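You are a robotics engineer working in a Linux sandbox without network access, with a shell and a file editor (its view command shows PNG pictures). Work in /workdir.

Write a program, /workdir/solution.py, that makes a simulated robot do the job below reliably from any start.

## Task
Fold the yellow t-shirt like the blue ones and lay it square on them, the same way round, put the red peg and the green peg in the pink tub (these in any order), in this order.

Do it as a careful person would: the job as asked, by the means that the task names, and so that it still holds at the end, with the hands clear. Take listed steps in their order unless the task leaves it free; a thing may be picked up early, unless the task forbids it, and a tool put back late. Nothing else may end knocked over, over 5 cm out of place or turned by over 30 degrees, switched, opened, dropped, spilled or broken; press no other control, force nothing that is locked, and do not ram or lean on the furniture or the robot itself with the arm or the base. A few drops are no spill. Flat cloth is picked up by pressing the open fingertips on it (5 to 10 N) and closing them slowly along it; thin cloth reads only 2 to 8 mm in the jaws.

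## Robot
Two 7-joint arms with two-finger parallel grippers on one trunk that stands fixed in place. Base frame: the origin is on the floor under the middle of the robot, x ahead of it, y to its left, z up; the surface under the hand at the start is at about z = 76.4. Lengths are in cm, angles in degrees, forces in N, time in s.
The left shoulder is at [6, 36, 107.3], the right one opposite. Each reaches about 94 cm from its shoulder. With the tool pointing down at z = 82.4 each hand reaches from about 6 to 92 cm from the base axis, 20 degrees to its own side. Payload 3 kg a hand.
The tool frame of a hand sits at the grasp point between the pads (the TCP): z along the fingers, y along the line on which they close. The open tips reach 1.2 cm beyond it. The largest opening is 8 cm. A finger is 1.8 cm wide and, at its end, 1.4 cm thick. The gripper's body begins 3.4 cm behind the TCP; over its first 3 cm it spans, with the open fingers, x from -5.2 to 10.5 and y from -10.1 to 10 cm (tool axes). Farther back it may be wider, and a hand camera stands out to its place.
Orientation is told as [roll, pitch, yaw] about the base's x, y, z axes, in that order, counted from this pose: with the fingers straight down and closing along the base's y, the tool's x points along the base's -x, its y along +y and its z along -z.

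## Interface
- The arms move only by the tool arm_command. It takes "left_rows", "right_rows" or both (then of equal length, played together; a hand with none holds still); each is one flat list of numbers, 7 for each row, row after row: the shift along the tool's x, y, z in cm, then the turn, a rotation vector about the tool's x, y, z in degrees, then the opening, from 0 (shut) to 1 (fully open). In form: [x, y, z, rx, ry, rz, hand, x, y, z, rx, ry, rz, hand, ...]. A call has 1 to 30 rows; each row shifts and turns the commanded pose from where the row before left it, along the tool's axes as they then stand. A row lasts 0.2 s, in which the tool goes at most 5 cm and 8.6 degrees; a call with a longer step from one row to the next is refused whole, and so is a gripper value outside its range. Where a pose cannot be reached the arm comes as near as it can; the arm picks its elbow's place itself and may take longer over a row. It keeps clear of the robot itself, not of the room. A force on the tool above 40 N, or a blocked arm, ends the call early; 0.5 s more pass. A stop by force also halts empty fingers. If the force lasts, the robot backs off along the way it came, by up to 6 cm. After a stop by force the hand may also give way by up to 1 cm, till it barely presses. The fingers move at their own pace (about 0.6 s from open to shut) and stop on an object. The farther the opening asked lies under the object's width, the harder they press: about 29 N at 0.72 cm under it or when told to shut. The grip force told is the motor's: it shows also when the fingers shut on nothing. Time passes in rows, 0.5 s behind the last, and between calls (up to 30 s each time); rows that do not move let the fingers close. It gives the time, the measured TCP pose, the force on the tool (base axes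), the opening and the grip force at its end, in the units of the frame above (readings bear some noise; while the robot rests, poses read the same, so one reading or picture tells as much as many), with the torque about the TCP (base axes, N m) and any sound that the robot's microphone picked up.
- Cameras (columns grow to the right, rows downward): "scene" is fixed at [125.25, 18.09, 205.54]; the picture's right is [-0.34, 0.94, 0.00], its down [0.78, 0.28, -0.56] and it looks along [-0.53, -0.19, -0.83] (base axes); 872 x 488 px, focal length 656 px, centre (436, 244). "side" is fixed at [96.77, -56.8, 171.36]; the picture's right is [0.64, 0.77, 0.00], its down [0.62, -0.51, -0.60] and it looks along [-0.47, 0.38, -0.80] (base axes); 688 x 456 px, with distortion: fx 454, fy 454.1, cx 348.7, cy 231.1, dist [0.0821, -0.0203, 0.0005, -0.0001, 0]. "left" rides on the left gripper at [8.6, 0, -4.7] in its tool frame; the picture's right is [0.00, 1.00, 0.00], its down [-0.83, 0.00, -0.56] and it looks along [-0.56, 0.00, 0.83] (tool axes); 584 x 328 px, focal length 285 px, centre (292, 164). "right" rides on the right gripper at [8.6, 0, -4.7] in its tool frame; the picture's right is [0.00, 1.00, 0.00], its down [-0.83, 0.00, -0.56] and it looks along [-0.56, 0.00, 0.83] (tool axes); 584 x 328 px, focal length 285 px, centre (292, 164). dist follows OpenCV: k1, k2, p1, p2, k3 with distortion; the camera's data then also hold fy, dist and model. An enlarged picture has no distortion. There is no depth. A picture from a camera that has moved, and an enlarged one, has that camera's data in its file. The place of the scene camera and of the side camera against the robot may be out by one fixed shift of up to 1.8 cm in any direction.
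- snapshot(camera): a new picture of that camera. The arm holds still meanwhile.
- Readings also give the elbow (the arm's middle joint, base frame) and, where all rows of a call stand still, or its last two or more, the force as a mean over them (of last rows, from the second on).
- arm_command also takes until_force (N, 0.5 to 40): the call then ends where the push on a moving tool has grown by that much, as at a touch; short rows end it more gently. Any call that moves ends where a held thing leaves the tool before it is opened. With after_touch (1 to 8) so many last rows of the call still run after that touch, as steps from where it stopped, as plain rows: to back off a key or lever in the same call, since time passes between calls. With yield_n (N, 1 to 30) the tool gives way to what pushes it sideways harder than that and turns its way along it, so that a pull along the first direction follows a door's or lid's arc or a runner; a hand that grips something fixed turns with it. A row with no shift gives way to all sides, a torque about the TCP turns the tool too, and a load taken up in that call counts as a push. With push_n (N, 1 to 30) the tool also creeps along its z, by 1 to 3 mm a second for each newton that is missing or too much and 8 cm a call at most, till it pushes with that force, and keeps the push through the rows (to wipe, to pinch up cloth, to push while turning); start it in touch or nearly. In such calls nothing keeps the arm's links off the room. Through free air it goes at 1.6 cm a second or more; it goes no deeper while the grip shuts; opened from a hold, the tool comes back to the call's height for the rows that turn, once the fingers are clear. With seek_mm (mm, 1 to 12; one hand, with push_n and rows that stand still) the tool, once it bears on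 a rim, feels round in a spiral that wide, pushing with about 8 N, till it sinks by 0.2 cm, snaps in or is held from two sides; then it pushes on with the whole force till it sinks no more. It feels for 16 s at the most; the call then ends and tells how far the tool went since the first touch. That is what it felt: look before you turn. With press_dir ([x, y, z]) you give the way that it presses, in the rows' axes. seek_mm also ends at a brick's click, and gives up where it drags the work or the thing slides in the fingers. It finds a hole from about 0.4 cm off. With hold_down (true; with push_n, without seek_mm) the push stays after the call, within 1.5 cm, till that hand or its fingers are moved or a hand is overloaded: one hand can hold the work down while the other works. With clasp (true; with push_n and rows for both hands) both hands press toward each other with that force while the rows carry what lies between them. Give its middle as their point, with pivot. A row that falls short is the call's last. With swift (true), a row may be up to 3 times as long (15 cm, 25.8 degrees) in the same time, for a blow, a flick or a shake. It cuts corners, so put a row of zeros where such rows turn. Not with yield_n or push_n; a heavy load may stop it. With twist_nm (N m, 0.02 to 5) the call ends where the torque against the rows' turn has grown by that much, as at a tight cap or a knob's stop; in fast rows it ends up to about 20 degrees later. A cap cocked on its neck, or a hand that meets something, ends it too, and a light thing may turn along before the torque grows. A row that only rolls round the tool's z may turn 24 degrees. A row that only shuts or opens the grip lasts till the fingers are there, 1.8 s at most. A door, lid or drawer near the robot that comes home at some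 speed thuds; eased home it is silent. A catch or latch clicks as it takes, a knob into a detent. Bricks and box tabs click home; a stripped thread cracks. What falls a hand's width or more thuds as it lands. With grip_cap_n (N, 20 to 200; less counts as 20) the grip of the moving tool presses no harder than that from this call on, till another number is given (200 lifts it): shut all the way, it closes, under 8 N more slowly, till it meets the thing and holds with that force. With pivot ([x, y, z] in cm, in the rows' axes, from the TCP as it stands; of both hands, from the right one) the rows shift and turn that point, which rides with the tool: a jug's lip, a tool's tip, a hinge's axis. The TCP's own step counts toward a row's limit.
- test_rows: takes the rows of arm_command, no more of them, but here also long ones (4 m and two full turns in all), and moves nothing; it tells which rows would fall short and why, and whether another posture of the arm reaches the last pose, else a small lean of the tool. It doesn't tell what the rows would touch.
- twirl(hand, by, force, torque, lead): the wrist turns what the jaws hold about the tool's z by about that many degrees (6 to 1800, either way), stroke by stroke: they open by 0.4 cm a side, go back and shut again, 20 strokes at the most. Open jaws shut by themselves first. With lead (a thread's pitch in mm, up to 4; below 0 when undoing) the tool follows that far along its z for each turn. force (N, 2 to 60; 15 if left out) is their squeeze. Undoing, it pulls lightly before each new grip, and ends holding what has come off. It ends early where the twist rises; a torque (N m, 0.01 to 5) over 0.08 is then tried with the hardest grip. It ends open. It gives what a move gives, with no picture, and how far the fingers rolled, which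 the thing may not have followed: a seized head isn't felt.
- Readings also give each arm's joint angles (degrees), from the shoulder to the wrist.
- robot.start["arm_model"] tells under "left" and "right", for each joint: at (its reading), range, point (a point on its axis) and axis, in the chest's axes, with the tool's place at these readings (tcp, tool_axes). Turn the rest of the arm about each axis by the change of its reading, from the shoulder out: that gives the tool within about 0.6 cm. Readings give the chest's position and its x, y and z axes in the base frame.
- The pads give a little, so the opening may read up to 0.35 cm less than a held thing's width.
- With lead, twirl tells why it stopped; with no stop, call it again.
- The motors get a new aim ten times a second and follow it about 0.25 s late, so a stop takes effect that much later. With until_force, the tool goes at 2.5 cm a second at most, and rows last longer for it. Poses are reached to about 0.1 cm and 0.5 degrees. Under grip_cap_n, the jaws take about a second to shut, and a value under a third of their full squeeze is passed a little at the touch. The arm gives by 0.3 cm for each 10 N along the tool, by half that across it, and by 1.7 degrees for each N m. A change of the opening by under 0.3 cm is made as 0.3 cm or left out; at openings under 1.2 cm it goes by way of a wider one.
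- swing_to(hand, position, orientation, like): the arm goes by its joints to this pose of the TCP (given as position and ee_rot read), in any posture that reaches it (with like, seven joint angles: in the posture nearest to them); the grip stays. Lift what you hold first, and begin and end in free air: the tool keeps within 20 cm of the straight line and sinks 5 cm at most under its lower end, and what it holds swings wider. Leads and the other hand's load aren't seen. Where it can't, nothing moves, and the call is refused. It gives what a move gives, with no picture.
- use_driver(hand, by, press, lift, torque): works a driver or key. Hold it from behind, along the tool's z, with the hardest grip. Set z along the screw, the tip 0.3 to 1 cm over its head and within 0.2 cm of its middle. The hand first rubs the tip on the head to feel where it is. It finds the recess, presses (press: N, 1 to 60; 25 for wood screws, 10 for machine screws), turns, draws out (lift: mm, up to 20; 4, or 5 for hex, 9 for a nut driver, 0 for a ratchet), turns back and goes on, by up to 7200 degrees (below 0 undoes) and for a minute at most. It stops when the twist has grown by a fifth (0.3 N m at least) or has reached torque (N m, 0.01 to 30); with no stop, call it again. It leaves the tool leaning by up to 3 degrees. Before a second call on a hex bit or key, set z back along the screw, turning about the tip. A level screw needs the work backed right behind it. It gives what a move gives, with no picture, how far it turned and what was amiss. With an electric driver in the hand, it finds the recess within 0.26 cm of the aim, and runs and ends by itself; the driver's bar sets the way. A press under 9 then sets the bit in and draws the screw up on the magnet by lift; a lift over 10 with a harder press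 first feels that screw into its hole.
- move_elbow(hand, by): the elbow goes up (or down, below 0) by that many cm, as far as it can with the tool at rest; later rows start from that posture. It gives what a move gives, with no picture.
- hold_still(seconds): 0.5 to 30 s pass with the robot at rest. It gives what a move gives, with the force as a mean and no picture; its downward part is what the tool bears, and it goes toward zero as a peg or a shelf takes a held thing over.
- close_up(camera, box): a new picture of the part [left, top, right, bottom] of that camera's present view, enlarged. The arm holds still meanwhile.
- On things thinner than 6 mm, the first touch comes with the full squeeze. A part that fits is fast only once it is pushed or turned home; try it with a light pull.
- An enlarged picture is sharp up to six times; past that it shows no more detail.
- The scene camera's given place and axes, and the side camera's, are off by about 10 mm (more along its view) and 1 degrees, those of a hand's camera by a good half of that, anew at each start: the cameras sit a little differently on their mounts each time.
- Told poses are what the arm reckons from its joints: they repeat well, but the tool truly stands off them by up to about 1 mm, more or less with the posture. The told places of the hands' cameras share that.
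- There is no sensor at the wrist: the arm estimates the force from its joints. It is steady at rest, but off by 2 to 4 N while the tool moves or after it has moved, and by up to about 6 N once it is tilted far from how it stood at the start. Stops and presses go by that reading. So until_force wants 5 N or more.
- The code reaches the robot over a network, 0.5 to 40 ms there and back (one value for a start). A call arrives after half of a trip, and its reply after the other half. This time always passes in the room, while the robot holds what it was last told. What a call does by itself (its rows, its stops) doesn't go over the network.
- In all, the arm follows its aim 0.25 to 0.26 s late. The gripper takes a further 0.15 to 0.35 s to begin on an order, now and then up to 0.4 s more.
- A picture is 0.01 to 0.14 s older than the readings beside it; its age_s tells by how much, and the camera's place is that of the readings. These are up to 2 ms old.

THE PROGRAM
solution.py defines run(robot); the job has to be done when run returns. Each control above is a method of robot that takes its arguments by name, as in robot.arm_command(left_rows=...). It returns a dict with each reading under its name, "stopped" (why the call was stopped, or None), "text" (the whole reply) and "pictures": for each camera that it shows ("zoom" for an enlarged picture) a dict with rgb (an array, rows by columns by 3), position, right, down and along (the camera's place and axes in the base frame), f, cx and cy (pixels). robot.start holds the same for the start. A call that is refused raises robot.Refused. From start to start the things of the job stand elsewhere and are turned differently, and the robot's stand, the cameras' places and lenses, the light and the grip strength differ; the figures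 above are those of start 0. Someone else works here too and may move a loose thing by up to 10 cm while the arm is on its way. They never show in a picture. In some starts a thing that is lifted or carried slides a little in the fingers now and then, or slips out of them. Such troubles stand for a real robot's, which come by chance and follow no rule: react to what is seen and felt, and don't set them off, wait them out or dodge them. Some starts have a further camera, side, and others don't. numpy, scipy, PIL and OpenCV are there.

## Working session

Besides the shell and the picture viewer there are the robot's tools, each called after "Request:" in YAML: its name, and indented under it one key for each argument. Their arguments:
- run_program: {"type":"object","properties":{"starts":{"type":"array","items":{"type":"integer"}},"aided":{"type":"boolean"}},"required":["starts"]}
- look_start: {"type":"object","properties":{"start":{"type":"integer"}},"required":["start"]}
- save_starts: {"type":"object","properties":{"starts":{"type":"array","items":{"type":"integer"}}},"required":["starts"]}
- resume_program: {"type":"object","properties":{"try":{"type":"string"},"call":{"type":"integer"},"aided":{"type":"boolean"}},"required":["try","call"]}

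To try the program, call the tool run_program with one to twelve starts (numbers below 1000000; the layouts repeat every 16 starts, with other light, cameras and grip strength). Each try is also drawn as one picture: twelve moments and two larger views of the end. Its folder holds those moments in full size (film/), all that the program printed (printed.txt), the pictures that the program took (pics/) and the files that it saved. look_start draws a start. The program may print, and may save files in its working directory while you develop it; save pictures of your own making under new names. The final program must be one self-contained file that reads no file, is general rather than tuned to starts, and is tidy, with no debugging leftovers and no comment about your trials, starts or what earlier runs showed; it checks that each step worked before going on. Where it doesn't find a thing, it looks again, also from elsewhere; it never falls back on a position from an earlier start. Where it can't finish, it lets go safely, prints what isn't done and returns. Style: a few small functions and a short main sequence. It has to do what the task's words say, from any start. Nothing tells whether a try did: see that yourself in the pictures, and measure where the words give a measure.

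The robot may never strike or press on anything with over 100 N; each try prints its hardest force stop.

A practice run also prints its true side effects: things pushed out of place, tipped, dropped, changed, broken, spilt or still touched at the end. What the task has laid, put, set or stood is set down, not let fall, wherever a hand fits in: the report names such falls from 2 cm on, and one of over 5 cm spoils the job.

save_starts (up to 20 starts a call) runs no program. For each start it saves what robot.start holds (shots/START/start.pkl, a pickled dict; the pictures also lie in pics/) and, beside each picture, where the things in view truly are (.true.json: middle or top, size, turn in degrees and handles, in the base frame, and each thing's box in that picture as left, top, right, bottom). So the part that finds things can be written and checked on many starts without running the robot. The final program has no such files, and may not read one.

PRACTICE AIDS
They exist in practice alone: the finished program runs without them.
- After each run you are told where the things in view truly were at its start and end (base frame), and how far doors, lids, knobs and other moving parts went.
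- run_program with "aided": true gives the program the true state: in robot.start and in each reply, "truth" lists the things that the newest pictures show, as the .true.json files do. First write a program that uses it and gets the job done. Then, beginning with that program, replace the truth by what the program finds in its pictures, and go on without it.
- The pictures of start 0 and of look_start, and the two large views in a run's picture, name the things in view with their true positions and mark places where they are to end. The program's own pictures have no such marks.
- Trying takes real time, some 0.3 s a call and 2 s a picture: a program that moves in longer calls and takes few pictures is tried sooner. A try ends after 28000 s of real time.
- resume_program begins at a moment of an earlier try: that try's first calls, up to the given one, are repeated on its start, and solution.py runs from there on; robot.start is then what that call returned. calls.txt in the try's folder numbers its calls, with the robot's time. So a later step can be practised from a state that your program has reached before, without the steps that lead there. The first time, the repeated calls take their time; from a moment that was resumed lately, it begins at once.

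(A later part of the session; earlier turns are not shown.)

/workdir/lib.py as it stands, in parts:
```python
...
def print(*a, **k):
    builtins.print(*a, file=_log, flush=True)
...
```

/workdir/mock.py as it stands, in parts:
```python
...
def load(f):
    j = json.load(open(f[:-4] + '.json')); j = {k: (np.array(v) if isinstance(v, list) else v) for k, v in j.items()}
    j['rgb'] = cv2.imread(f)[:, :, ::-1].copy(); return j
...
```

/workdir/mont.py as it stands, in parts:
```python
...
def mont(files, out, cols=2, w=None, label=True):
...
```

```bash
cd /workdir && cat src/c_shirt.py && cat dev.py && cat build.py
```

```text
# ---------------------------------------------------------------- the shirt's shape
# Shirt coordinates are (across from the middle, down from the neck). A lie is
# (x, y, heading of the collar, side), where side tells which half counts as positive across.

HALF = np.array([(0, 1.7), (2.7, 1.3), (5.2, 0), (14.1, 4.6), (25.3, 11.4), (20.8, 19.8), (16.6, 18.7), (15.5, 41), (0, 41)])
OUTLINE = np.vstack([HALF, HALF[-2:0:-1] * (-1, 1)])
RIM = np.vstack([np.linspace(a, b, int(norm(b - a)), endpoint=False) for a, b in zip(OUTLINE, np.roll(OUTLINE, -1, 0))])
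PRINT = (0, 16.3)
SIDE_FOLD = 9.2
CROSS_FOLD = 22.0


def shirt_axes(lie):
    return np.array([lie[3] * toward(lie[2] + 90), -toward(lie[2])])


def placed(points, lie):
    return lie[:2] + np.asarray(points, float) @ shirt_axes(lie)


def local(points, lie):
    return (points - lie[:2]) @ shirt_axes(lie).T


def side_kernel(side, step, reach):
    """Weights that reward cloth just inside, and bare table just outside, the outline of one side."""
    down, across = step * np.mgrid[-reach:reach + 1, -reach:reach + 1]
    shape = np.zeros(down.shape, np.uint8)
    cv2.fillPoly(shape, [np.round(((OUTLINE - (0, 20)) / step + reach) * 16).astype(np.int32)], 1, shift=4)
    inside = step * (ndimage.distance_transform_edt(shape) - ndimage.distance_transform_edt(1 - shape))
    weights = np.select([inside > 2.5, inside > 0, inside > -2.5], [0.15, 1, -1]) * (down < 14) * (side * across < 6)
    return (weights / np.where(weights > 0, weights[weights > 0].sum(), -weights[weights < 0].sum())).astype(np.float32)


def match_side(mask, side):
    """Score and lie of the best fit of collar, shoulder, sleeve and seam of one side."""
    corner = np.maximum(np.argwhere(mask).min(0) - 40, 0)
    end = np.argwhere(mask).max(0) + 40
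    small = mask[corner[0]:end[0]:2, corner[1]:end[1]:2].astype(np.float32)
    kernel, fits = side_kernel(side, 2 * CELL, 64), []
    for angle in range(0, 360, 4):
        turned = cv2.warpAffine(kernel, cv2.getRotationMatrix2D((64, 64), angle + 180, 1), kernel.shape)
        _, score, _, best = cv2.minMaxLoc(cv2.filter2D(small, -1, turned, borderType=cv2.BORDER_CONSTANT))
        neck = ORIGIN + CELL * (corner + 2 * np.array(best[::-1])) + 20 * toward(angle)
        fits.append((score, *neck, angle))
    score, *start = max(fits)
    field, rim = depth(mask), RIM[RIM[:, 0] > -5]
    best = least_squares(lambda s: sample(field, placed(rim, np.append(s, side))), start, loss="cauchy", f_scale=0.7, diff_step=1e-4)
    return score, np.append(best.x, side)


class Shirt:
    """One look at the shirt."""

    def __init__(self, arms, guess):
        self.rgb, self.mask = find(arms, "yellow t-shirt", yellow, guess)
        self.field, self.centre = depth(self.mask), centre(self.mask)

    def sides(self):
        """Scores and lies of both sides, the better first; the side nearer the robot is favoured."""
        fits = [match_side(self.mask, side) for side in (1, -1)]
        dev.log("   sides", [(round(s, 2), lie.round(1).tolist(), round(float(self.misfit(lie)), 1), self.shows_print(lie)) for s, lie in fits])  # dev
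        return sorted(fits, key=lambda fit: 0.04 * shirt_axes(fit[1])[0, 0] - fit[0])

    def misfit(self, lie):
        """How far neck, shoulder, seam and hem of this side are from lying flat."""
        rim = RIM[(RIM[:, 0] > -4) & (RIM[:, 0] < 16.4) & ((RIM[:, 1] < 6) | (RIM[:, 1] > 22))]
        return np.sort(abs(sample(self.field, placed(rim, lie))))[-4]

    def shows_print(self, lie):
        red = coloured(self.rgb, 8, 14, 0.5) & self.mask
        return bool(red.sum() * CELL ** 2 > 4 and norm(local(centre(red), lie) - PRINT) < 3.5)

    def tips(self):
        hull = cv2.convexHull(GRID[self.mask].astype(np.float32))
        return cv2.approxPolyDP(hull, 1.5, True)[:, 0].astype(float)

    def pinch_point(self, target, yaw):
        """The point nearest the target at which both fingertips come down on cloth."""
        points, jaw = GRID[self.mask][::2], 2.2 * toward(yaw + 90)
        room = np.min([sample(self.field, points + jaw), sample(self.field, points - jaw), sample(self.field, points) - 1.3], axis=0)
        return points[np.argmin(norm(points - target, axis=1) + 3 * np.maximum(0, 0.4 - room))]


# ---------------------------------------------------------------- handling cloth

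def pinch(arms, spots, bite, drift):
    """Press the open fingertips on the cloth and close them slowly along it, drifting aside meanwhile."""
    for closing in (7, 11):
        rows = {}
        for hand, p in spots.items():
            slide = axes(p).T @ np.append(drift, 0) / closing
            rows[hand] = [[0, 0, 0.4, 0, 0, 0, bite / 8]] * 4 + [[0, 0, 0, 0, 0, 0, bite / 8]] * 5
            rows[hand] += [[*slide[:2], 0.02, 0, 0, 0, gap / 8] for gap in np.linspace(bite, 0, closing + 1)[1:]]
        arms.send(rows, push_n=8)
        spots = {hand: p for hand, p in spots.items() if arms.opening(hand) < 0.1}
        if not spots:
            return
        dev.log("   PINCH MISSED", list(spots))  # dev
        bite += 1
        over = {hand: drawn_back(p, 2) for hand, p in spots.items()}
        arms.follow([over, {**over, "grip": bite}])
    raise Trouble("a pinch took no cloth")


def move_cloth(arms, room, choices, steps, bite=3.4, drift=(0, 0)):
    """Pinch the cloth, carry it along the first workable choice of paths and let go; gives those paths, or None."""
    paths = next(filter(None, (choose(arms, room, options) for options in choices)), None)
    if paths:
        approach(arms, paths, bite)
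        spots, *onward = legs_of(paths)[2:]
        pinch(arms, spots, bite, drift)
        arms.follow([{**leg, "step": step} for leg, step in zip(onward, steps)])
        dev.scene(arms)  # dev
        arms.jaws(paths, 3.2)
    return paths


def trail(arms, room, shirt, tip):
    """Lift the shirt by one tip until it hangs free and lay it out across the lane."""
    end = np.array([max(room.near + 13, 39), room.left - 10])
    heap = np.clip(900 / (shirt.mask.sum() * CELL ** 2) - 1, 0, 1.5)

    def paths(hand):
        for turn, end_yaw in product((0, 180, 45, -45, 90, -90), (90, -90)):
            yaw = easy_yaw(hand, tip, heading(shirt.centre - tip) + turn)
            point = shirt.pinch_point(tip, yaw)
            spot = eased(hand, pose(point, room.height(point)[0] + heap + 1.5, yaw), True)
            yield route(hand, spot, [raised(spot, 30), pose(end - (0, 53), 53, end_yaw), pose(end, 3.5, end_yaw)])

    if not move_cloth(arms, room, ({hand: paths(hand)} for hand in ("right", "left")), (4.8, 4.8, 4.8)):
        raise Trouble("the t-shirt is out of reach")


def lay_out(arms, room, points, span, hang, skews=(0, 25, -25, 50, -50)):
    """Hold the shirt taut by two points and lay it down moving away from the robot; tells whether it could."""
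    points = dict(zip(HANDS, sorted(points, key=lambda point: -point[1])))
    held = heading(points["left"] - points["right"])

    def paths(hand, line, end):
        for skew, flip, apart in product(skews, (0, 180), (0, -8, 10)):
            yaw = easy_yaw(hand, points[hand], held + 180 * (hand == "left") + flip + skew)
            lean = apart * (1 - flip / 90) * toward(yaw)
            spot = eased(hand, pose(points[hand], 1.5, yaw, lean), True)
            yaw += line - held - skew
            lean = -SIDE[hand] * apart * toward(line)
            yield route(hand, spot, [raised(spot, 14)] + [
                pose(end - back * toward(line - 90), height, yaw, lean)
                for back, height in ((hang - 6, hang + 4), (hang + 6, hang + 4), (5, 4), (0, 2.6))])

    def choices():
        for line, shift in product((90, 102, 114), (0, -2.5, -5)):
            middle = np.array([min(max(room.near, 26) + hang + 3, 81), room.lane + shift])
            ends = {hand: middle + SIDE[hand] * span / 2 * toward(line) for hand in HANDS}
            if room.bare(ends["left"], 4.5):
                yield {hand: paths(hand, line, end) for hand, end in ends.items()}

    done = move_cloth(arms, room, choices(), (4.8, 4.8, 1.8, 4, 2.5))
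    if done:
        room.held = [path[-1][:2] for path in done.values()]
    return bool(done)


def hold_tips(arms, room, shirt):
    """Spread the shirt by the two tips farthest apart, other than those it was last held by."""
    for a, b in sorted(combinations(shirt.tips(), 2), key=lambda pair: -norm(pair[0] - pair[1]))[:6]:
        if norm(a - b) > 38 and not all(any(norm(tip - old) < 9 for old in room.held) for tip in (a, b)):
            points = [shirt.pinch_point(tip, heading(a - b)) for tip in (a, b)]
            dev.show("tips", shirt.rgb, shirt.mask, pts=points)  # dev
            if lay_out(arms, room, points, norm(points[0] - points[1]) + 1, 30):
                return True
    return False


def hold_side(arms, room, shirt, lie):
    """Spread the shirt by a shoulder and the hem corner of the same side."""
    corner = min(shirt.tips(), key=lambda tip: norm(local(tip, lie) - (18, 44)))
    for shoulder in ((13, 6.5), (9, 4.5), (5.5, 2.8)):
        points = [shirt.pinch_point(target, lie[2]) for target in (placed(shoulder, lie), corner)]
        dev.show("side", shirt.rgb, shirt.mask, [placed(OUTLINE, lie)], points)  # dev
        if lay_out(arms, room, points, max(norm(points[0] - points[1]), 30) + 0.5, 39):
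            return True
    return False


def lane_middle(room):
    return np.array([max(room.near, 26) + 21, room.lane])


def spread(arms, room, guess):
    """Work the shirt until it lies face up with its near side flat; gives that look and lie."""
    for _ in range(12):
        if dev.late(): break  # dev
        shirt, guess = Shirt(arms, guess), lane_middle(room)
        if abs(shirt.centre[1] - room.lane) > 22:
            tip = min(shirt.tips(), key=lambda tip: abs(tip[1] - room.lane))
        else:
            score, lie = shirt.sides()[0]
            if score > 0.6 and shirt.misfit(lie) < 1.5 and shirt.shows_print(lie) and shirt_axes(lie)[0, 0] < 0:
                return shirt, lie
            if score > 0.72 and hold_side(arms, room, shirt, lie) or hold_tips(arms, room, shirt):
                continue
            tip = min(shirt.tips(), key=lambda tip: tip[1])
        dev.show("trail", shirt.rgb, shirt.mask, pts=[tip])  # dev
        trail(arms, room, shirt, tip)
        room.held = []
    raise Trouble("the t-shirt would not lie flat")


# ---------------------------------------------------------------- folding

def fold_first_side(arms, room, shirt, lie):
    """Hold the shirt on the fold line and lay it down on its face, so that the side drops onto its back."""
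    points = placed([(SIDE_FOLD, 4.6), (SIDE_FOLD, 38.5)], lie)
    dev.show("first", shirt.rgb, shirt.mask, [placed(OUTLINE, lie)], points)  # dev
    if not lay_out(arms, room, points, norm(points[0] - points[1]) + 0.3, 35, skews=(0,)):
        raise Trouble("the first fold is out of reach")


def swing(hand, point, way, reach, bite, rise):
    """Paths that pinch the cloth at the point and swing it over a fold line so far off along the way."""
    for roll, turn, apart in product((18, 0), (-90, 90), (0, -8, 10)):
        yaw = easy_yaw(hand, point, heading(way) + turn * SIDE[hand])
        lean = apart * toward(yaw)
        radius = reach - bite / 2
        yield route(hand, eased(hand, pose(point, 1.5, yaw, lean), True), [
            pose(point + way * (bite / 2 + radius * (1 - np.cos(np.pi * share))),
                 1.5 + 0.8 * radius * np.sin(np.pi * share) + rise * share, yaw, lean - roll * share * way)
            for share in np.linspace(0, 1, 8)[1:]])


def fold_second_side(arms, room):
    """Swing the near sleeve and hem corner over onto the back; gives the shirt's lie."""
    shirt = Shirt(arms, lane_middle(room))
    _, lie = min(shirt.sides(), key=lambda fit: shirt_axes(fit[1])[0, 0] - 3 * fit[0])
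    cloth = local(GRID[shirt.mask], lie)
    far = np.array([cloth[abs(cloth[:, 1] - down) < 2, 0].min(initial=0) for down in range(6, 39, 4)])
    dev.log("   far edge", far, "misfit", shirt.misfit(lie))  # dev
    dev.show("second", shirt.rgb, shirt.mask, [placed(OUTLINE, lie)])  # dev
    if shirt.misfit(lie) > 2.5 or shirt.shows_print(lie) or abs(far + SIDE_FOLD).max() > 3:
        raise Trouble("the first fold came out crooked")
    line, way, bite = np.clip(np.median(far) + 2 * SIDE_FOLD, 8, 10), -shirt_axes(lie)[0], 3.0
    points = [shirt.pinch_point(placed(target, lie), lie[2]) for target in ((23.5, 13.5), (15.5, 40))]
    options = {}
    for hand, point in zip(HANDS, sorted(points, key=lambda point: -point[1])):
        across, down = local(point, lie)
        options[hand] = swing(hand, point, way, across - line + 0.8 * (down > 30), bite, 1.1)
    if not move_cloth(arms, room, [options], [2.5] * 7, bite, way * bite / 2):
        raise Trouble("the second fold is out of reach")
    return lie


def fold_in_half(arms, room, lie):
    """Swing the hem up onto the shoulders; gives the place of the result and the heading of its collar."""
    shirt = Shirt(arms, placed((0, 20), lie))
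    middle, angle, length, width = rectangle(shirt.mask)
    dev.log("   strip", middle, angle, length, width, shirt.mask.sum() * CELL ** 2 / length / width)  # dev
    dev.show("strip", shirt.rgb, shirt.mask)  # dev
    if abs(length - 41) > 5 or abs(width - 2 * SIDE_FOLD) > 6:
        raise Trouble("the second fold came out crooked")
    way, bite = toward(lie[2] + wrap(angle - lie[2], 180)), 3.0
    point = shirt.pinch_point(middle - way * length / 2, heading(way) + 90)
    reach = (middle - point) @ way + length / 2 - CROSS_FOLD
    choices = ({hand: swing(hand, point, way, reach, bite, 2.1)} for hand in by_distance(middle))
    if not move_cloth(arms, room, choices, [3] * 7, bite, way * bite / 2):
        raise Trouble("the last fold is out of reach")
    return middle + way * 10, heading(way)


def stack(arms, room, guess, collar):
    """Take the folded shirt by its fold and lay it on the pile, turning it face up on the way."""
    _, pile = find(arms, "blue pile", blue, room.pile, 45, PILE_HEIGHT)
    target, facing, pile_length, pile_width = rectangle(pile)
    facing = wrap(facing, 90)
    shirt = Shirt(arms, guess)
    middle, angle, length, width = rectangle(shirt.mask)
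    dev.log("   packet", middle, angle, length, width, shirt.mask.sum() * CELL ** 2 / length / width, "pile", target, facing, pile_length, pile_width)  # dev
    dev.show("packet", shirt.rgb, shirt.mask)  # dev
    if abs(wrap(angle - collar, 180)) > 45:
        length, width = width, length
    collar += wrap(angle - collar, 90)
    if abs(length - CROSS_FOLD) > 6 or abs(width - 2 * SIDE_FOLD) > 6:
        raise Trouble("the last fold came out crooked")
    point, ahead = middle - (length / 2 - 2.5) * toward(collar), toward(facing)
    end, top = target - (length / 2 - 1.5) * ahead, PILE_HEIGHT + length

    def paths(hand):
        for turn, lean in product((1, -1), (18, 8, 0)):
            yaw = easy_yaw(hand, end, facing - 90 * turn * SIDE[hand])
            spot = eased(hand, pose(point, 2.2, yaw - wrap(facing - collar + 180)), True)
            yield route(hand, spot, [
                raised(spot, top), pose(end + (length + 1) * ahead, top + 3, yaw), pose(end + length * ahead, top, yaw),
                pose(end + 3 * ahead, PILE_HEIGHT + 4, yaw, lean * ahead), pose(end, PILE_HEIGHT + 2.8, yaw, lean * ahead)])

    if not move_cloth(arms, room, ({hand: paths(hand)} for hand in by_distance(target)), (3.5, 3.5, 0.6, 2.5, 1.5), 3.6):
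        raise Trouble("the pile is out of reach")
    rgb, mask = find(arms, "yellow t-shirt", yellow, target, 45, PILE_HEIGHT + 1)
    dev.log("   stacked", rectangle(mask), "pile", rectangle(pile))  # dev
    dev.show("stacked", rgb, mask)  # dev
    room.note("pile", pile | mask, PILE_HEIGHT + 3)


def fold_shirt(arms, room):
    room.held, guess = [], lane_middle(room) - (0, 35)
    for attempt in range(3):
        try:
            fold_first_side(arms, room, *spread(arms, room, guess))
            lie = fold_second_side(arms, room)
            return stack(arms, room, *fold_in_half(arms, room, lie))
        except Trouble as trouble:
            dev.log("TROUBLE", trouble)  # dev
            let_go(arms, room)
            guess = lane_middle(room)
            if dev.late(): break  # dev
    dev.log("SHIRT NOT DONE")  # dev
"""Practice harness: logs calls and the truth, saves debug pictures."""
import os, re, time, builtins, json, cv2, numpy as np
np.set_printoptions(precision=1, suppress=True)
T0 = time.time()
LIMIT = 1800
def log(*a, **k):
    with open('log.txt', 'a') as f: builtins.print(*a, file=f)
def start_no():
    m = re.search(r'start(\d+)', os.getcwd()); return int(m.group(1)) if m else 0
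def late(): return time.time() - T0 > LIMIT
count = [0]
def save(name, rgb):
    count[0] += 1; log(f'   [d{count[0]:02d}_{name}]'); cv2.imwrite(f'd{count[0]:02d}_{name}.png', np.ascontiguousarray(rgb[:, :, ::-1]))
def cell(xy): return np.round((np.asarray(xy) - (10, -110)) / .25).astype(int)
def show(name, rgb, mask=None, polys=(), pts=(), whole=False):
    im = rgb.copy()
    np.savez_compressed(f'm{count[0] + 1:02d}_{name}.npz', mask=mask)
    cv2.imwrite(f'p{count[0] + 1:02d}_{name}.png', rgb[:, :, ::-1])
    cv2.drawContours(im, cv2.findContours(mask.astype(np.uint8), 0, 1)[0], -1, (0, 255, 0), 1)
    for p in polys: cv2.polylines(im, [cell(p)[:, ::-1].astype(np.int32)], True, (0, 0, 255), 1)
    for p in pts: cv2.circle(im, tuple(int(v) for v in cell(p[:2])[::-1]), 3, (255, 0, 0), -1)
    if not whole and mask.any():
        lo, hi = np.argwhere(mask).min(0), np.argwhere(mask).max(0); r, c = (lo + hi) // 2
        k = 2 if max(hi - lo) < 105 else 1
        im = np.pad(im, ((150, 150), (150, 150), (0, 0)))[r + 150 - 110 // k:r + 150 + 110 // k, c + 150 - 130 // k:c + 150 + 130 // k]
        im = cv2.resize(im, (260, 220), interpolation=cv2.INTER_CUBIC)
    save(name, im)
def scene(arms): arms.robot.snapshot(camera='scene')
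class Late(Exception): pass
class Spy:
    def __init__(s, robot):
        s.r = robot; s.start = robot.start; s.Refused = robot.Refused; s.n = 0; s.truth = robot.start.get('truth')
    def __getattr__(s, name):
        def call(**kw):
            if os.path.exists('/workdir/STOP'): raise Late()
            r = getattr(s.r, name)(**kw); s.n += 1
            if name in ('snapshot', 'close_up'):
                s.truth = r.get('truth') or s.truth
                y = [t for t in r.get('truth') or [] if t['name'] == 'yellow t-shirt']
                log(f'#{s.n} {name} {kw}', *([y[0]['own_corners'], y[0]['neck'], y[0]['lies_open'], y[0]['top_z']] if y else []))
                if r.get('truth'): json.dump(r['truth'], open(f'truth{s.n:03d}.json', 'w'))
            elif name == 'test_rows':
                if 'short' in r['text']: log(f'#{s.n} test', r['text'][:170].replace('\n', ' '))
            elif 't' in r:
                hs = [h for h in ('left', 'right') if h + '_rows' in kw or kw.get('hand') == h]
                log(f"#{s.n} t={r['t']} real {time.time() - T0:.0f}", *[f"{h[0]}{len(kw.get(h + '_rows', [])) // 7}: {np.array(r[h+'_position'])} {np.round(r[h+'_ee_rot'])} F{r[h+'_force'][2]} o{r[h+'_opening']}" for h in hs], {k: v for k, v in kw.items() if 'rows' not in k} or '', r['stopped'] or '', *[l for l in re.sub(r'(left|right) joints allow[^]]*]', '', r['text']).split('\n') if (':' not in l[:24] or 'sound' in l or 'short' in l) and l.strip() and 'joints allow' not in l])
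            return r
        return call
why = []
import sys, glob, re
src = ''.join(open(f).read() for f in sorted(glob.glob('/workdir/src/[a-z]_*.py')))
if len(sys.argv) > 1 and sys.argv[1] == 'final':
    src = ''.join(l for l in src.splitlines(True) if not l.rstrip().endswith('# dev'))
    assert 'dev.' not in src
open('/workdir/solution.py', 'w').write(src); compile(src, 'solution.py', 'exec'); print(len(src.splitlines()), 'lines')
```

```bash
cd /workdir && ls runs | tail -20 && cat sheet.py && cat mont.py && ls runs/013_start13 | head -80
```

```text
007_start7
007_start8
007_start9
008_start3
009_start7
010_start7
011_start7
012_start3
013_start0
013_start1
013_start10
013_start12
013_start13
013_start14
013_start2
013_start3
013_start4
013_start5
013_start6
013_start7
import sys, glob, cv2, re, numpy as np
from mont import mont
# sheet.py RUN width cols [starts|all] [pattern]
run, w, cols = sys.argv[1], int(sys.argv[2]), int(sys.argv[3])
want = sys.argv[4].split(',') if len(sys.argv) > 4 and sys.argv[4] != 'all' else None
pat = sys.argv[5] if len(sys.argv) > 5 else '.'
ims = []
for d in sorted(glob.glob(f'/workdir/runs/{run}_*'), key=lambda d: int(re.search(r'start(\d+)', d).group(1))):
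    k = re.search(r'start(\d+)', d).group(1)
    if want and k not in want: continue
    for f in sorted(glob.glob(d + '/d[0-9]*.png')):
        if not re.search(pat, f.split('/')[-1]): continue
        im = cv2.imread(f); im = cv2.resize(im, (w, im.shape[0] * w // im.shape[1]), interpolation=cv2.INTER_AREA)
        t = k + ' ' + f.split('/')[-1][1:-4]
        cv2.putText(im, t, (2, 12), 0, .45, (0, 0, 0), 3, cv2.LINE_AA); cv2.putText(im, t, (2, 12), 0, .45, (255, 255, 255), 1, cv2.LINE_AA); ims.append(im)
mont(ims, '/workdir/v/m.png', cols, w)
import cv2, sys, numpy as np
def mont(files, out, cols=2, w=None, label=True):
    ims=[cv2.imread(f) if isinstance(f,str) else f for f in files]
    w=w or max(i.shape[1] for i in ims)
    ims=[cv2.resize(i,(w,int(i.shape[0]*w/i.shape[1])),interpolation=cv2.INTER_AREA if i.shape[1]>w else cv2.INTER_CUBIC) for i in ims]
    if label:
        for i,f in zip(ims,files):
            if isinstance(f,str): cv2.putText(i,f.split('/')[-1][:-4],(3,14),0,.5,(255,255,255),1,cv2.LINE_AA)
    rows=[]
    for k in range(0,len(ims),cols):
        r=ims[k:k+cols]; h=max(i.shape[0] for i in r)
        row=np.zeros((h,w*cols,3),np.uint8)
        for j,i in enumerate(r): row[:i.shape[0],j*w:(j+1)*w]=i
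        rows.append(row)
    cv2.imwrite(out,np.vstack(rows))
if __name__=='__main__':
    mont(sys.argv[3:],'/workdir/v/m.png',int(sys.argv[1]),int(sys.argv[2]))
calls.txt
d01_survey.png
d02_survey.png
d03_trail.png
d04_tips.png
d05_tips.png
d06_tips.png
d07_tips.png
d08_trail.png
d09_tips.png
d10_side.png
d11_side.png
d12_tub.png
d13_peg.png
d14_tub.png
d15_peg.png
d16_tub.png
film
film.png
log.txt
m01_survey.npz
m02_survey.npz
m03_trail.npz
m04_tips.npz
m05_tips.npz
m06_tips.npz
m07_tips.npz
m08_trail.npz
m09_tips.npz
m10_side.npz
m11_side.npz
m12_tub.npz
m13_peg.npz
m14_tub.npz
m15_peg.npz
m16_tub.npz
p01_survey.png
p02_survey.png
p03_trail.png
p04_tips.png
p05_tips.png
p06_tips.png
p07_tips.png
p08_trail.png
p09_tips.png
p10_side.png
p11_side.png
p12_tub.png
p13_peg.png
p14_tub.png
p15_peg.png
p16_tub.png
pics
printed.txt
solution.py
truth002.json
truth004.json
truth005.json
truth007.json
truth008.json
truth010.json
truth011.json
truth013.json
truth014.json
truth016.json
truth018.json
truth020.json
truth027.json
truth030.json
truth035.json
truth038.json
truth044.json
truth047.json
truth053.json
truth056.json
truth062.json
truth065.json
truth070.json
truth073.json
truth078.json
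```

View /workdir/start0/pics/000_scene.png

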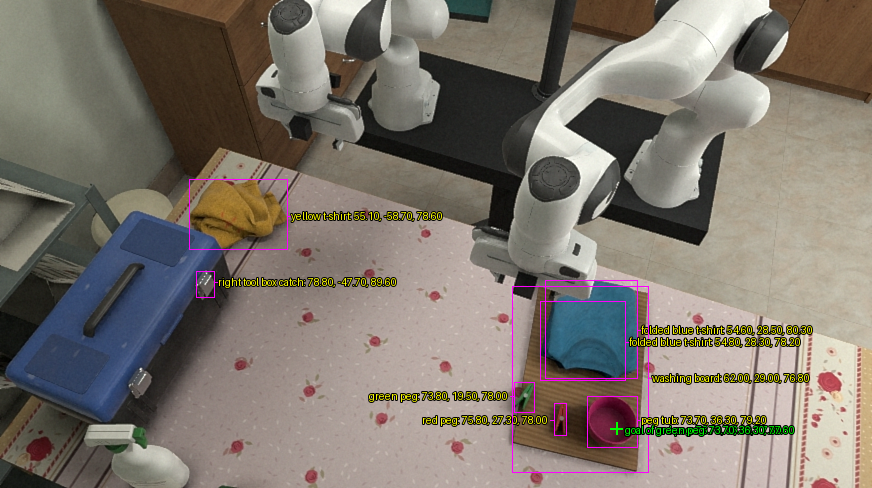

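```bash
cd /workdir && python3 sheet.py 013 170 11 0,1,2,3,4,5,6,7,10,12,13,14 'trail|tips|side' && python3 -c "
import cv2; print(cv2.imread('/workdir/v/m.png').shape)"
```

```text
(1573, 1870, 3)
```

View /workdir/v/m.png

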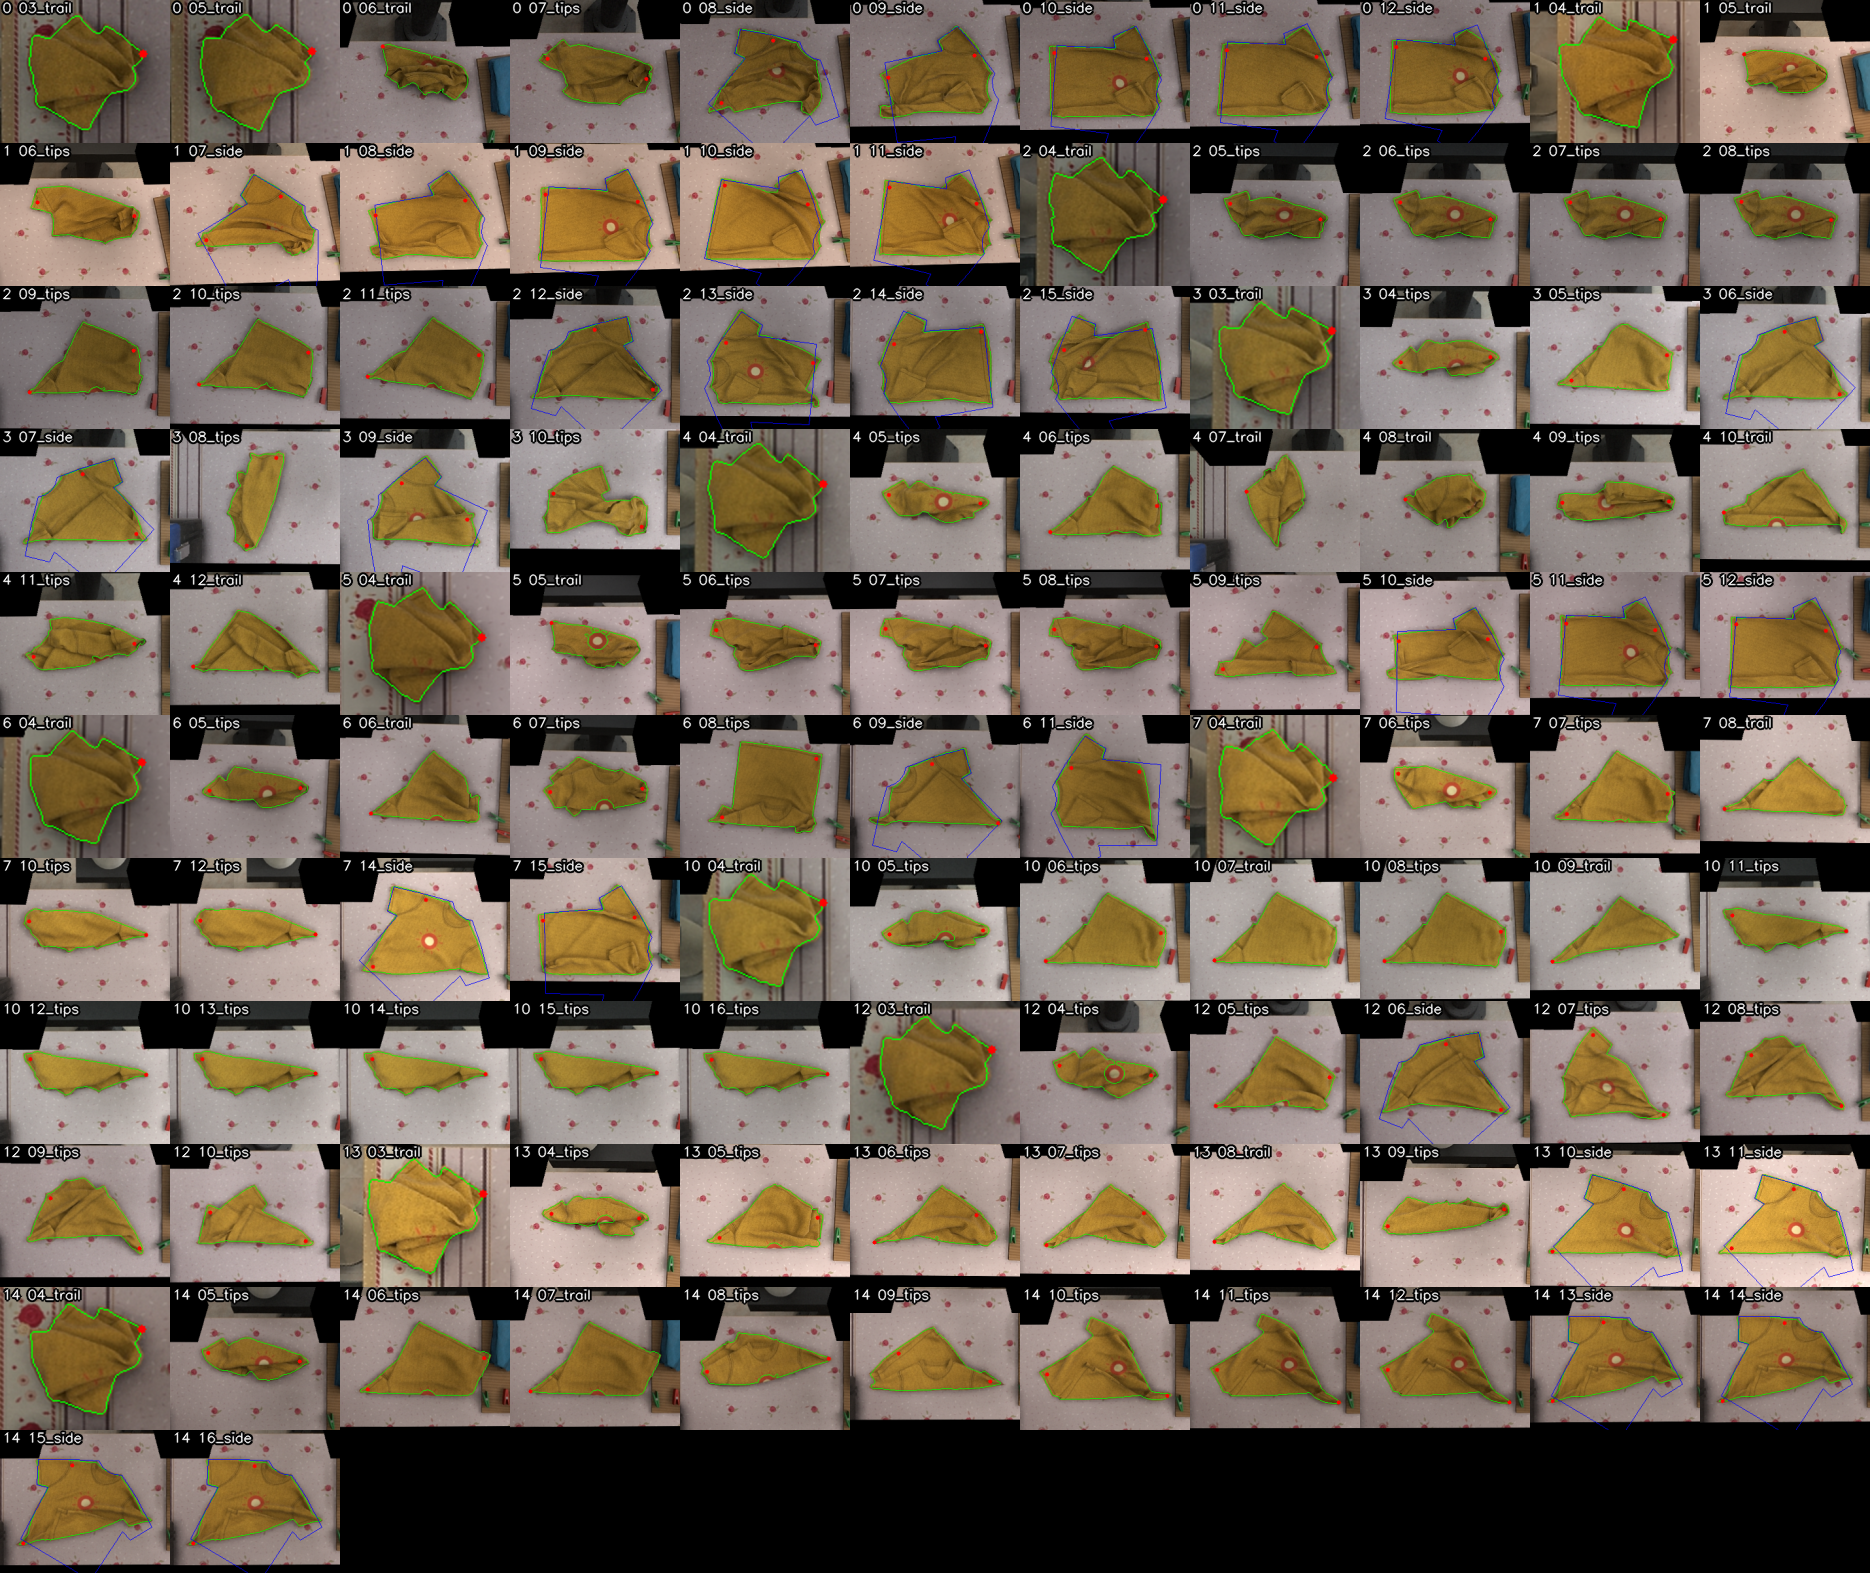

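```bash
cd /workdir && python3 - <<'E'
from mont import mont
import glob,cv2,numpy as np
ims=[]
for k,ns in ((0,(9,10,11,12)),(1,(8,9,10,11)),(5,(10,11,12)),(7,(14,15)),(13,(10,)),(14,(13,)),(6,(9,))):
    for n in ns:
        f=glob.glob(f'runs/013_start{k}/p{n:02d}_*.png')[0]; m=np.load(f.replace('/p','/m').replace('.png','.npz'))['mask']
        im=cv2.imread(f); lo,hi=np.argwhere(m).min(0),np.argwhere(m).max(0); r,c=(lo+hi)//2
        im=np.pad(im,((150,150),(150,150),(0,0)))[r+60:r+240,c+35:c+265]
        im=cv2.resize(im,None,fx=2,fy=2,interpolation=cv2.INTER_CUBIC); cv2.putText(im,f'{k} {n}',(3,16),0,.6,(255,255,255),2); ims.append(im)
mont(ims,'v/m.png',4,460)
E
grep -h -E "sides|plan|PINCH|TROUBLE" runs/013_start0/log.txt | head -40
```

```text
   plan (0,) [('r', [51.0, -50.0, 79.0, -75.0, 0.0, 0.0], [51.0, 6.0, 80.0, 90.0, 0.0, 0.0])]
TROUBLE stopped in row 3 (right hand): the held thing left the tool; the commanded pose is now the measured one
   plan (0,) [('r', [51.0, -49.0, 79.0, -73.0, 0.0, 0.0], [51.0, 6.0, 80.0, 90.0, 0.0, 0.0])]
   PINCH MISSED ['right']
   sides [(0.44, [32.3, -19.8, 249.5, 1.0], 9.2, False), (0.46, [41.1, -14.6, 189.9, -1.0], 24.1, False)]
   plan (0,) [('r', [40.0, -20.0, 79.0, 59.0, 0.0, 0.0], [51.0, 6.0, 80.0, 90.0, 0.0, 0.0])]
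   sides [(0.57, [65.0, -16.6, 351.0, 1.0], 19.3, False), (0.57, [41.3, -15.7, 183.1, -1.0], 18.2, False)]
   plan (0, 0) [('l', [55.0, 7.0, 78.0, -102.0, 2.0, 8.0], [71.0, 7.0, 79.0, -90.0, 0.0, 8.0]), ('r', [47.0, -31.0, 78.0, 78.0, 0.0, 0.0], [71.0, -32.0, 79.0, 90.0, 0.0, 0.0])]
   sides [(0.85, [49.8, 3.8, 138.3, 1.0], 7.2, False), (0.61, [46.9, 8.8, 107.4, -1.0], 5.7, False)]
   plan (0, 0) [('l', [46.0, -10.0, 78.0, -39.0, 0.0, -0.0], [80.0, 3.0, 79.0, -90.0, 11.0, -5.0]), ('r', [70.0, -30.0, 78.0, 141.0, 0.0, 0.0], [80.0, -28.0, 79.0, 90.0, 0.0, 0.0])]
   sides [(0.79, [70.9, 11.3, 98.8, 1.0], 2.4, False), (0.72, [54.6, 6.5, 111.9, -1.0], 2.2, False)]
   plan (0, 0) [('l', [59.0, 3.0, 78.0, -76.0, 0.0, -0.0], [80.0, 5.0, 79.0, -90.0, 9.0, -4.0]), ('r', [68.0, -30.0, 78.0, 104.0, 0.0, 0.0], [80.0, -30.0, 79.0, 90.0, 0.0, 0.0])]
   sides [(0.86, [72.5, 10.0, 85.8, 1.0], 2.2, True), (0.74, [53.5, 6.2, 117.5, -1.0], 4.0, False)]
   plan (0, 0) [('l', [59.0, 4.0, 78.0, -94.0, -0.0, -0.0], [80.0, 5.0, 79.0, -90.0, 9.0, -4.0]), ('r', [57.0, -31.0, 78.0, 86.0, 0.0, 0.0], [80.0, -30.0, 79.0, 90.0, 0.0, 0.0])]
   sides [(0.83, [73.0, 11.2, 84.8, 1.0], 1.8, False), (0.72, [53.8, 7.4, 118.9, -1.0], 4.4, False)]
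   plan (0, 0) [('l', [60.0, 6.0, 78.0, -94.0, -0.0, -0.0], [80.0, 5.0, 79.0, -90.0, 9.0, -4.0]), ('r', [57.0, -28.0, 78.0, 86.0, 0.0, 0.0], [80.0, -30.0, 79.0, 90.0, 0.0, 0.0])]
   sides [(0.75, [75.3, 9.0, 81.5, 1.0], 1.8, False), (0.7, [53.9, 5.5, 121.6, -1.0], 4.7, False)]
   plan (0, 0) [('l', [62.0, 4.0, 78.0, -98.0, -0.0, -0.0], [80.0, 5.0, 79.0, -90.0, 9.0, -4.0]), ('r', [57.0, -30.0, 78.0, 82.0, 0.0, 0.0], [80.0, -30.0, 79.0, 90.0, 0.0, 0.0])]
TROUBLE the t-shirt would not lie flat
   plan (0,) [('l', [76.0, 28.0, 79.0, -180.0, -0.0, 0.0], [76.0, 28.0, 79.0, -180.0, -0.0, 0.0])]
   plan (0,) [('l', [74.0, 36.0, 84.0, -70.0, 0.0, 0.0], [74.0, 36.0, 79.0, -70.0, 0.0, 0.0])]
   plan (0,) [('l', [74.0, 19.0, 79.0, -189.0, -0.0, 0.0], [74.0, 19.0, 79.0, -189.0, -0.0, 0.0])]
   plan (0,) [('l', [74.0, 37.0, 84.0, -160.0, 0.0, 0.0], [74.0, 37.0, 79.0, -160.0, 0.0, 0.0])]
```

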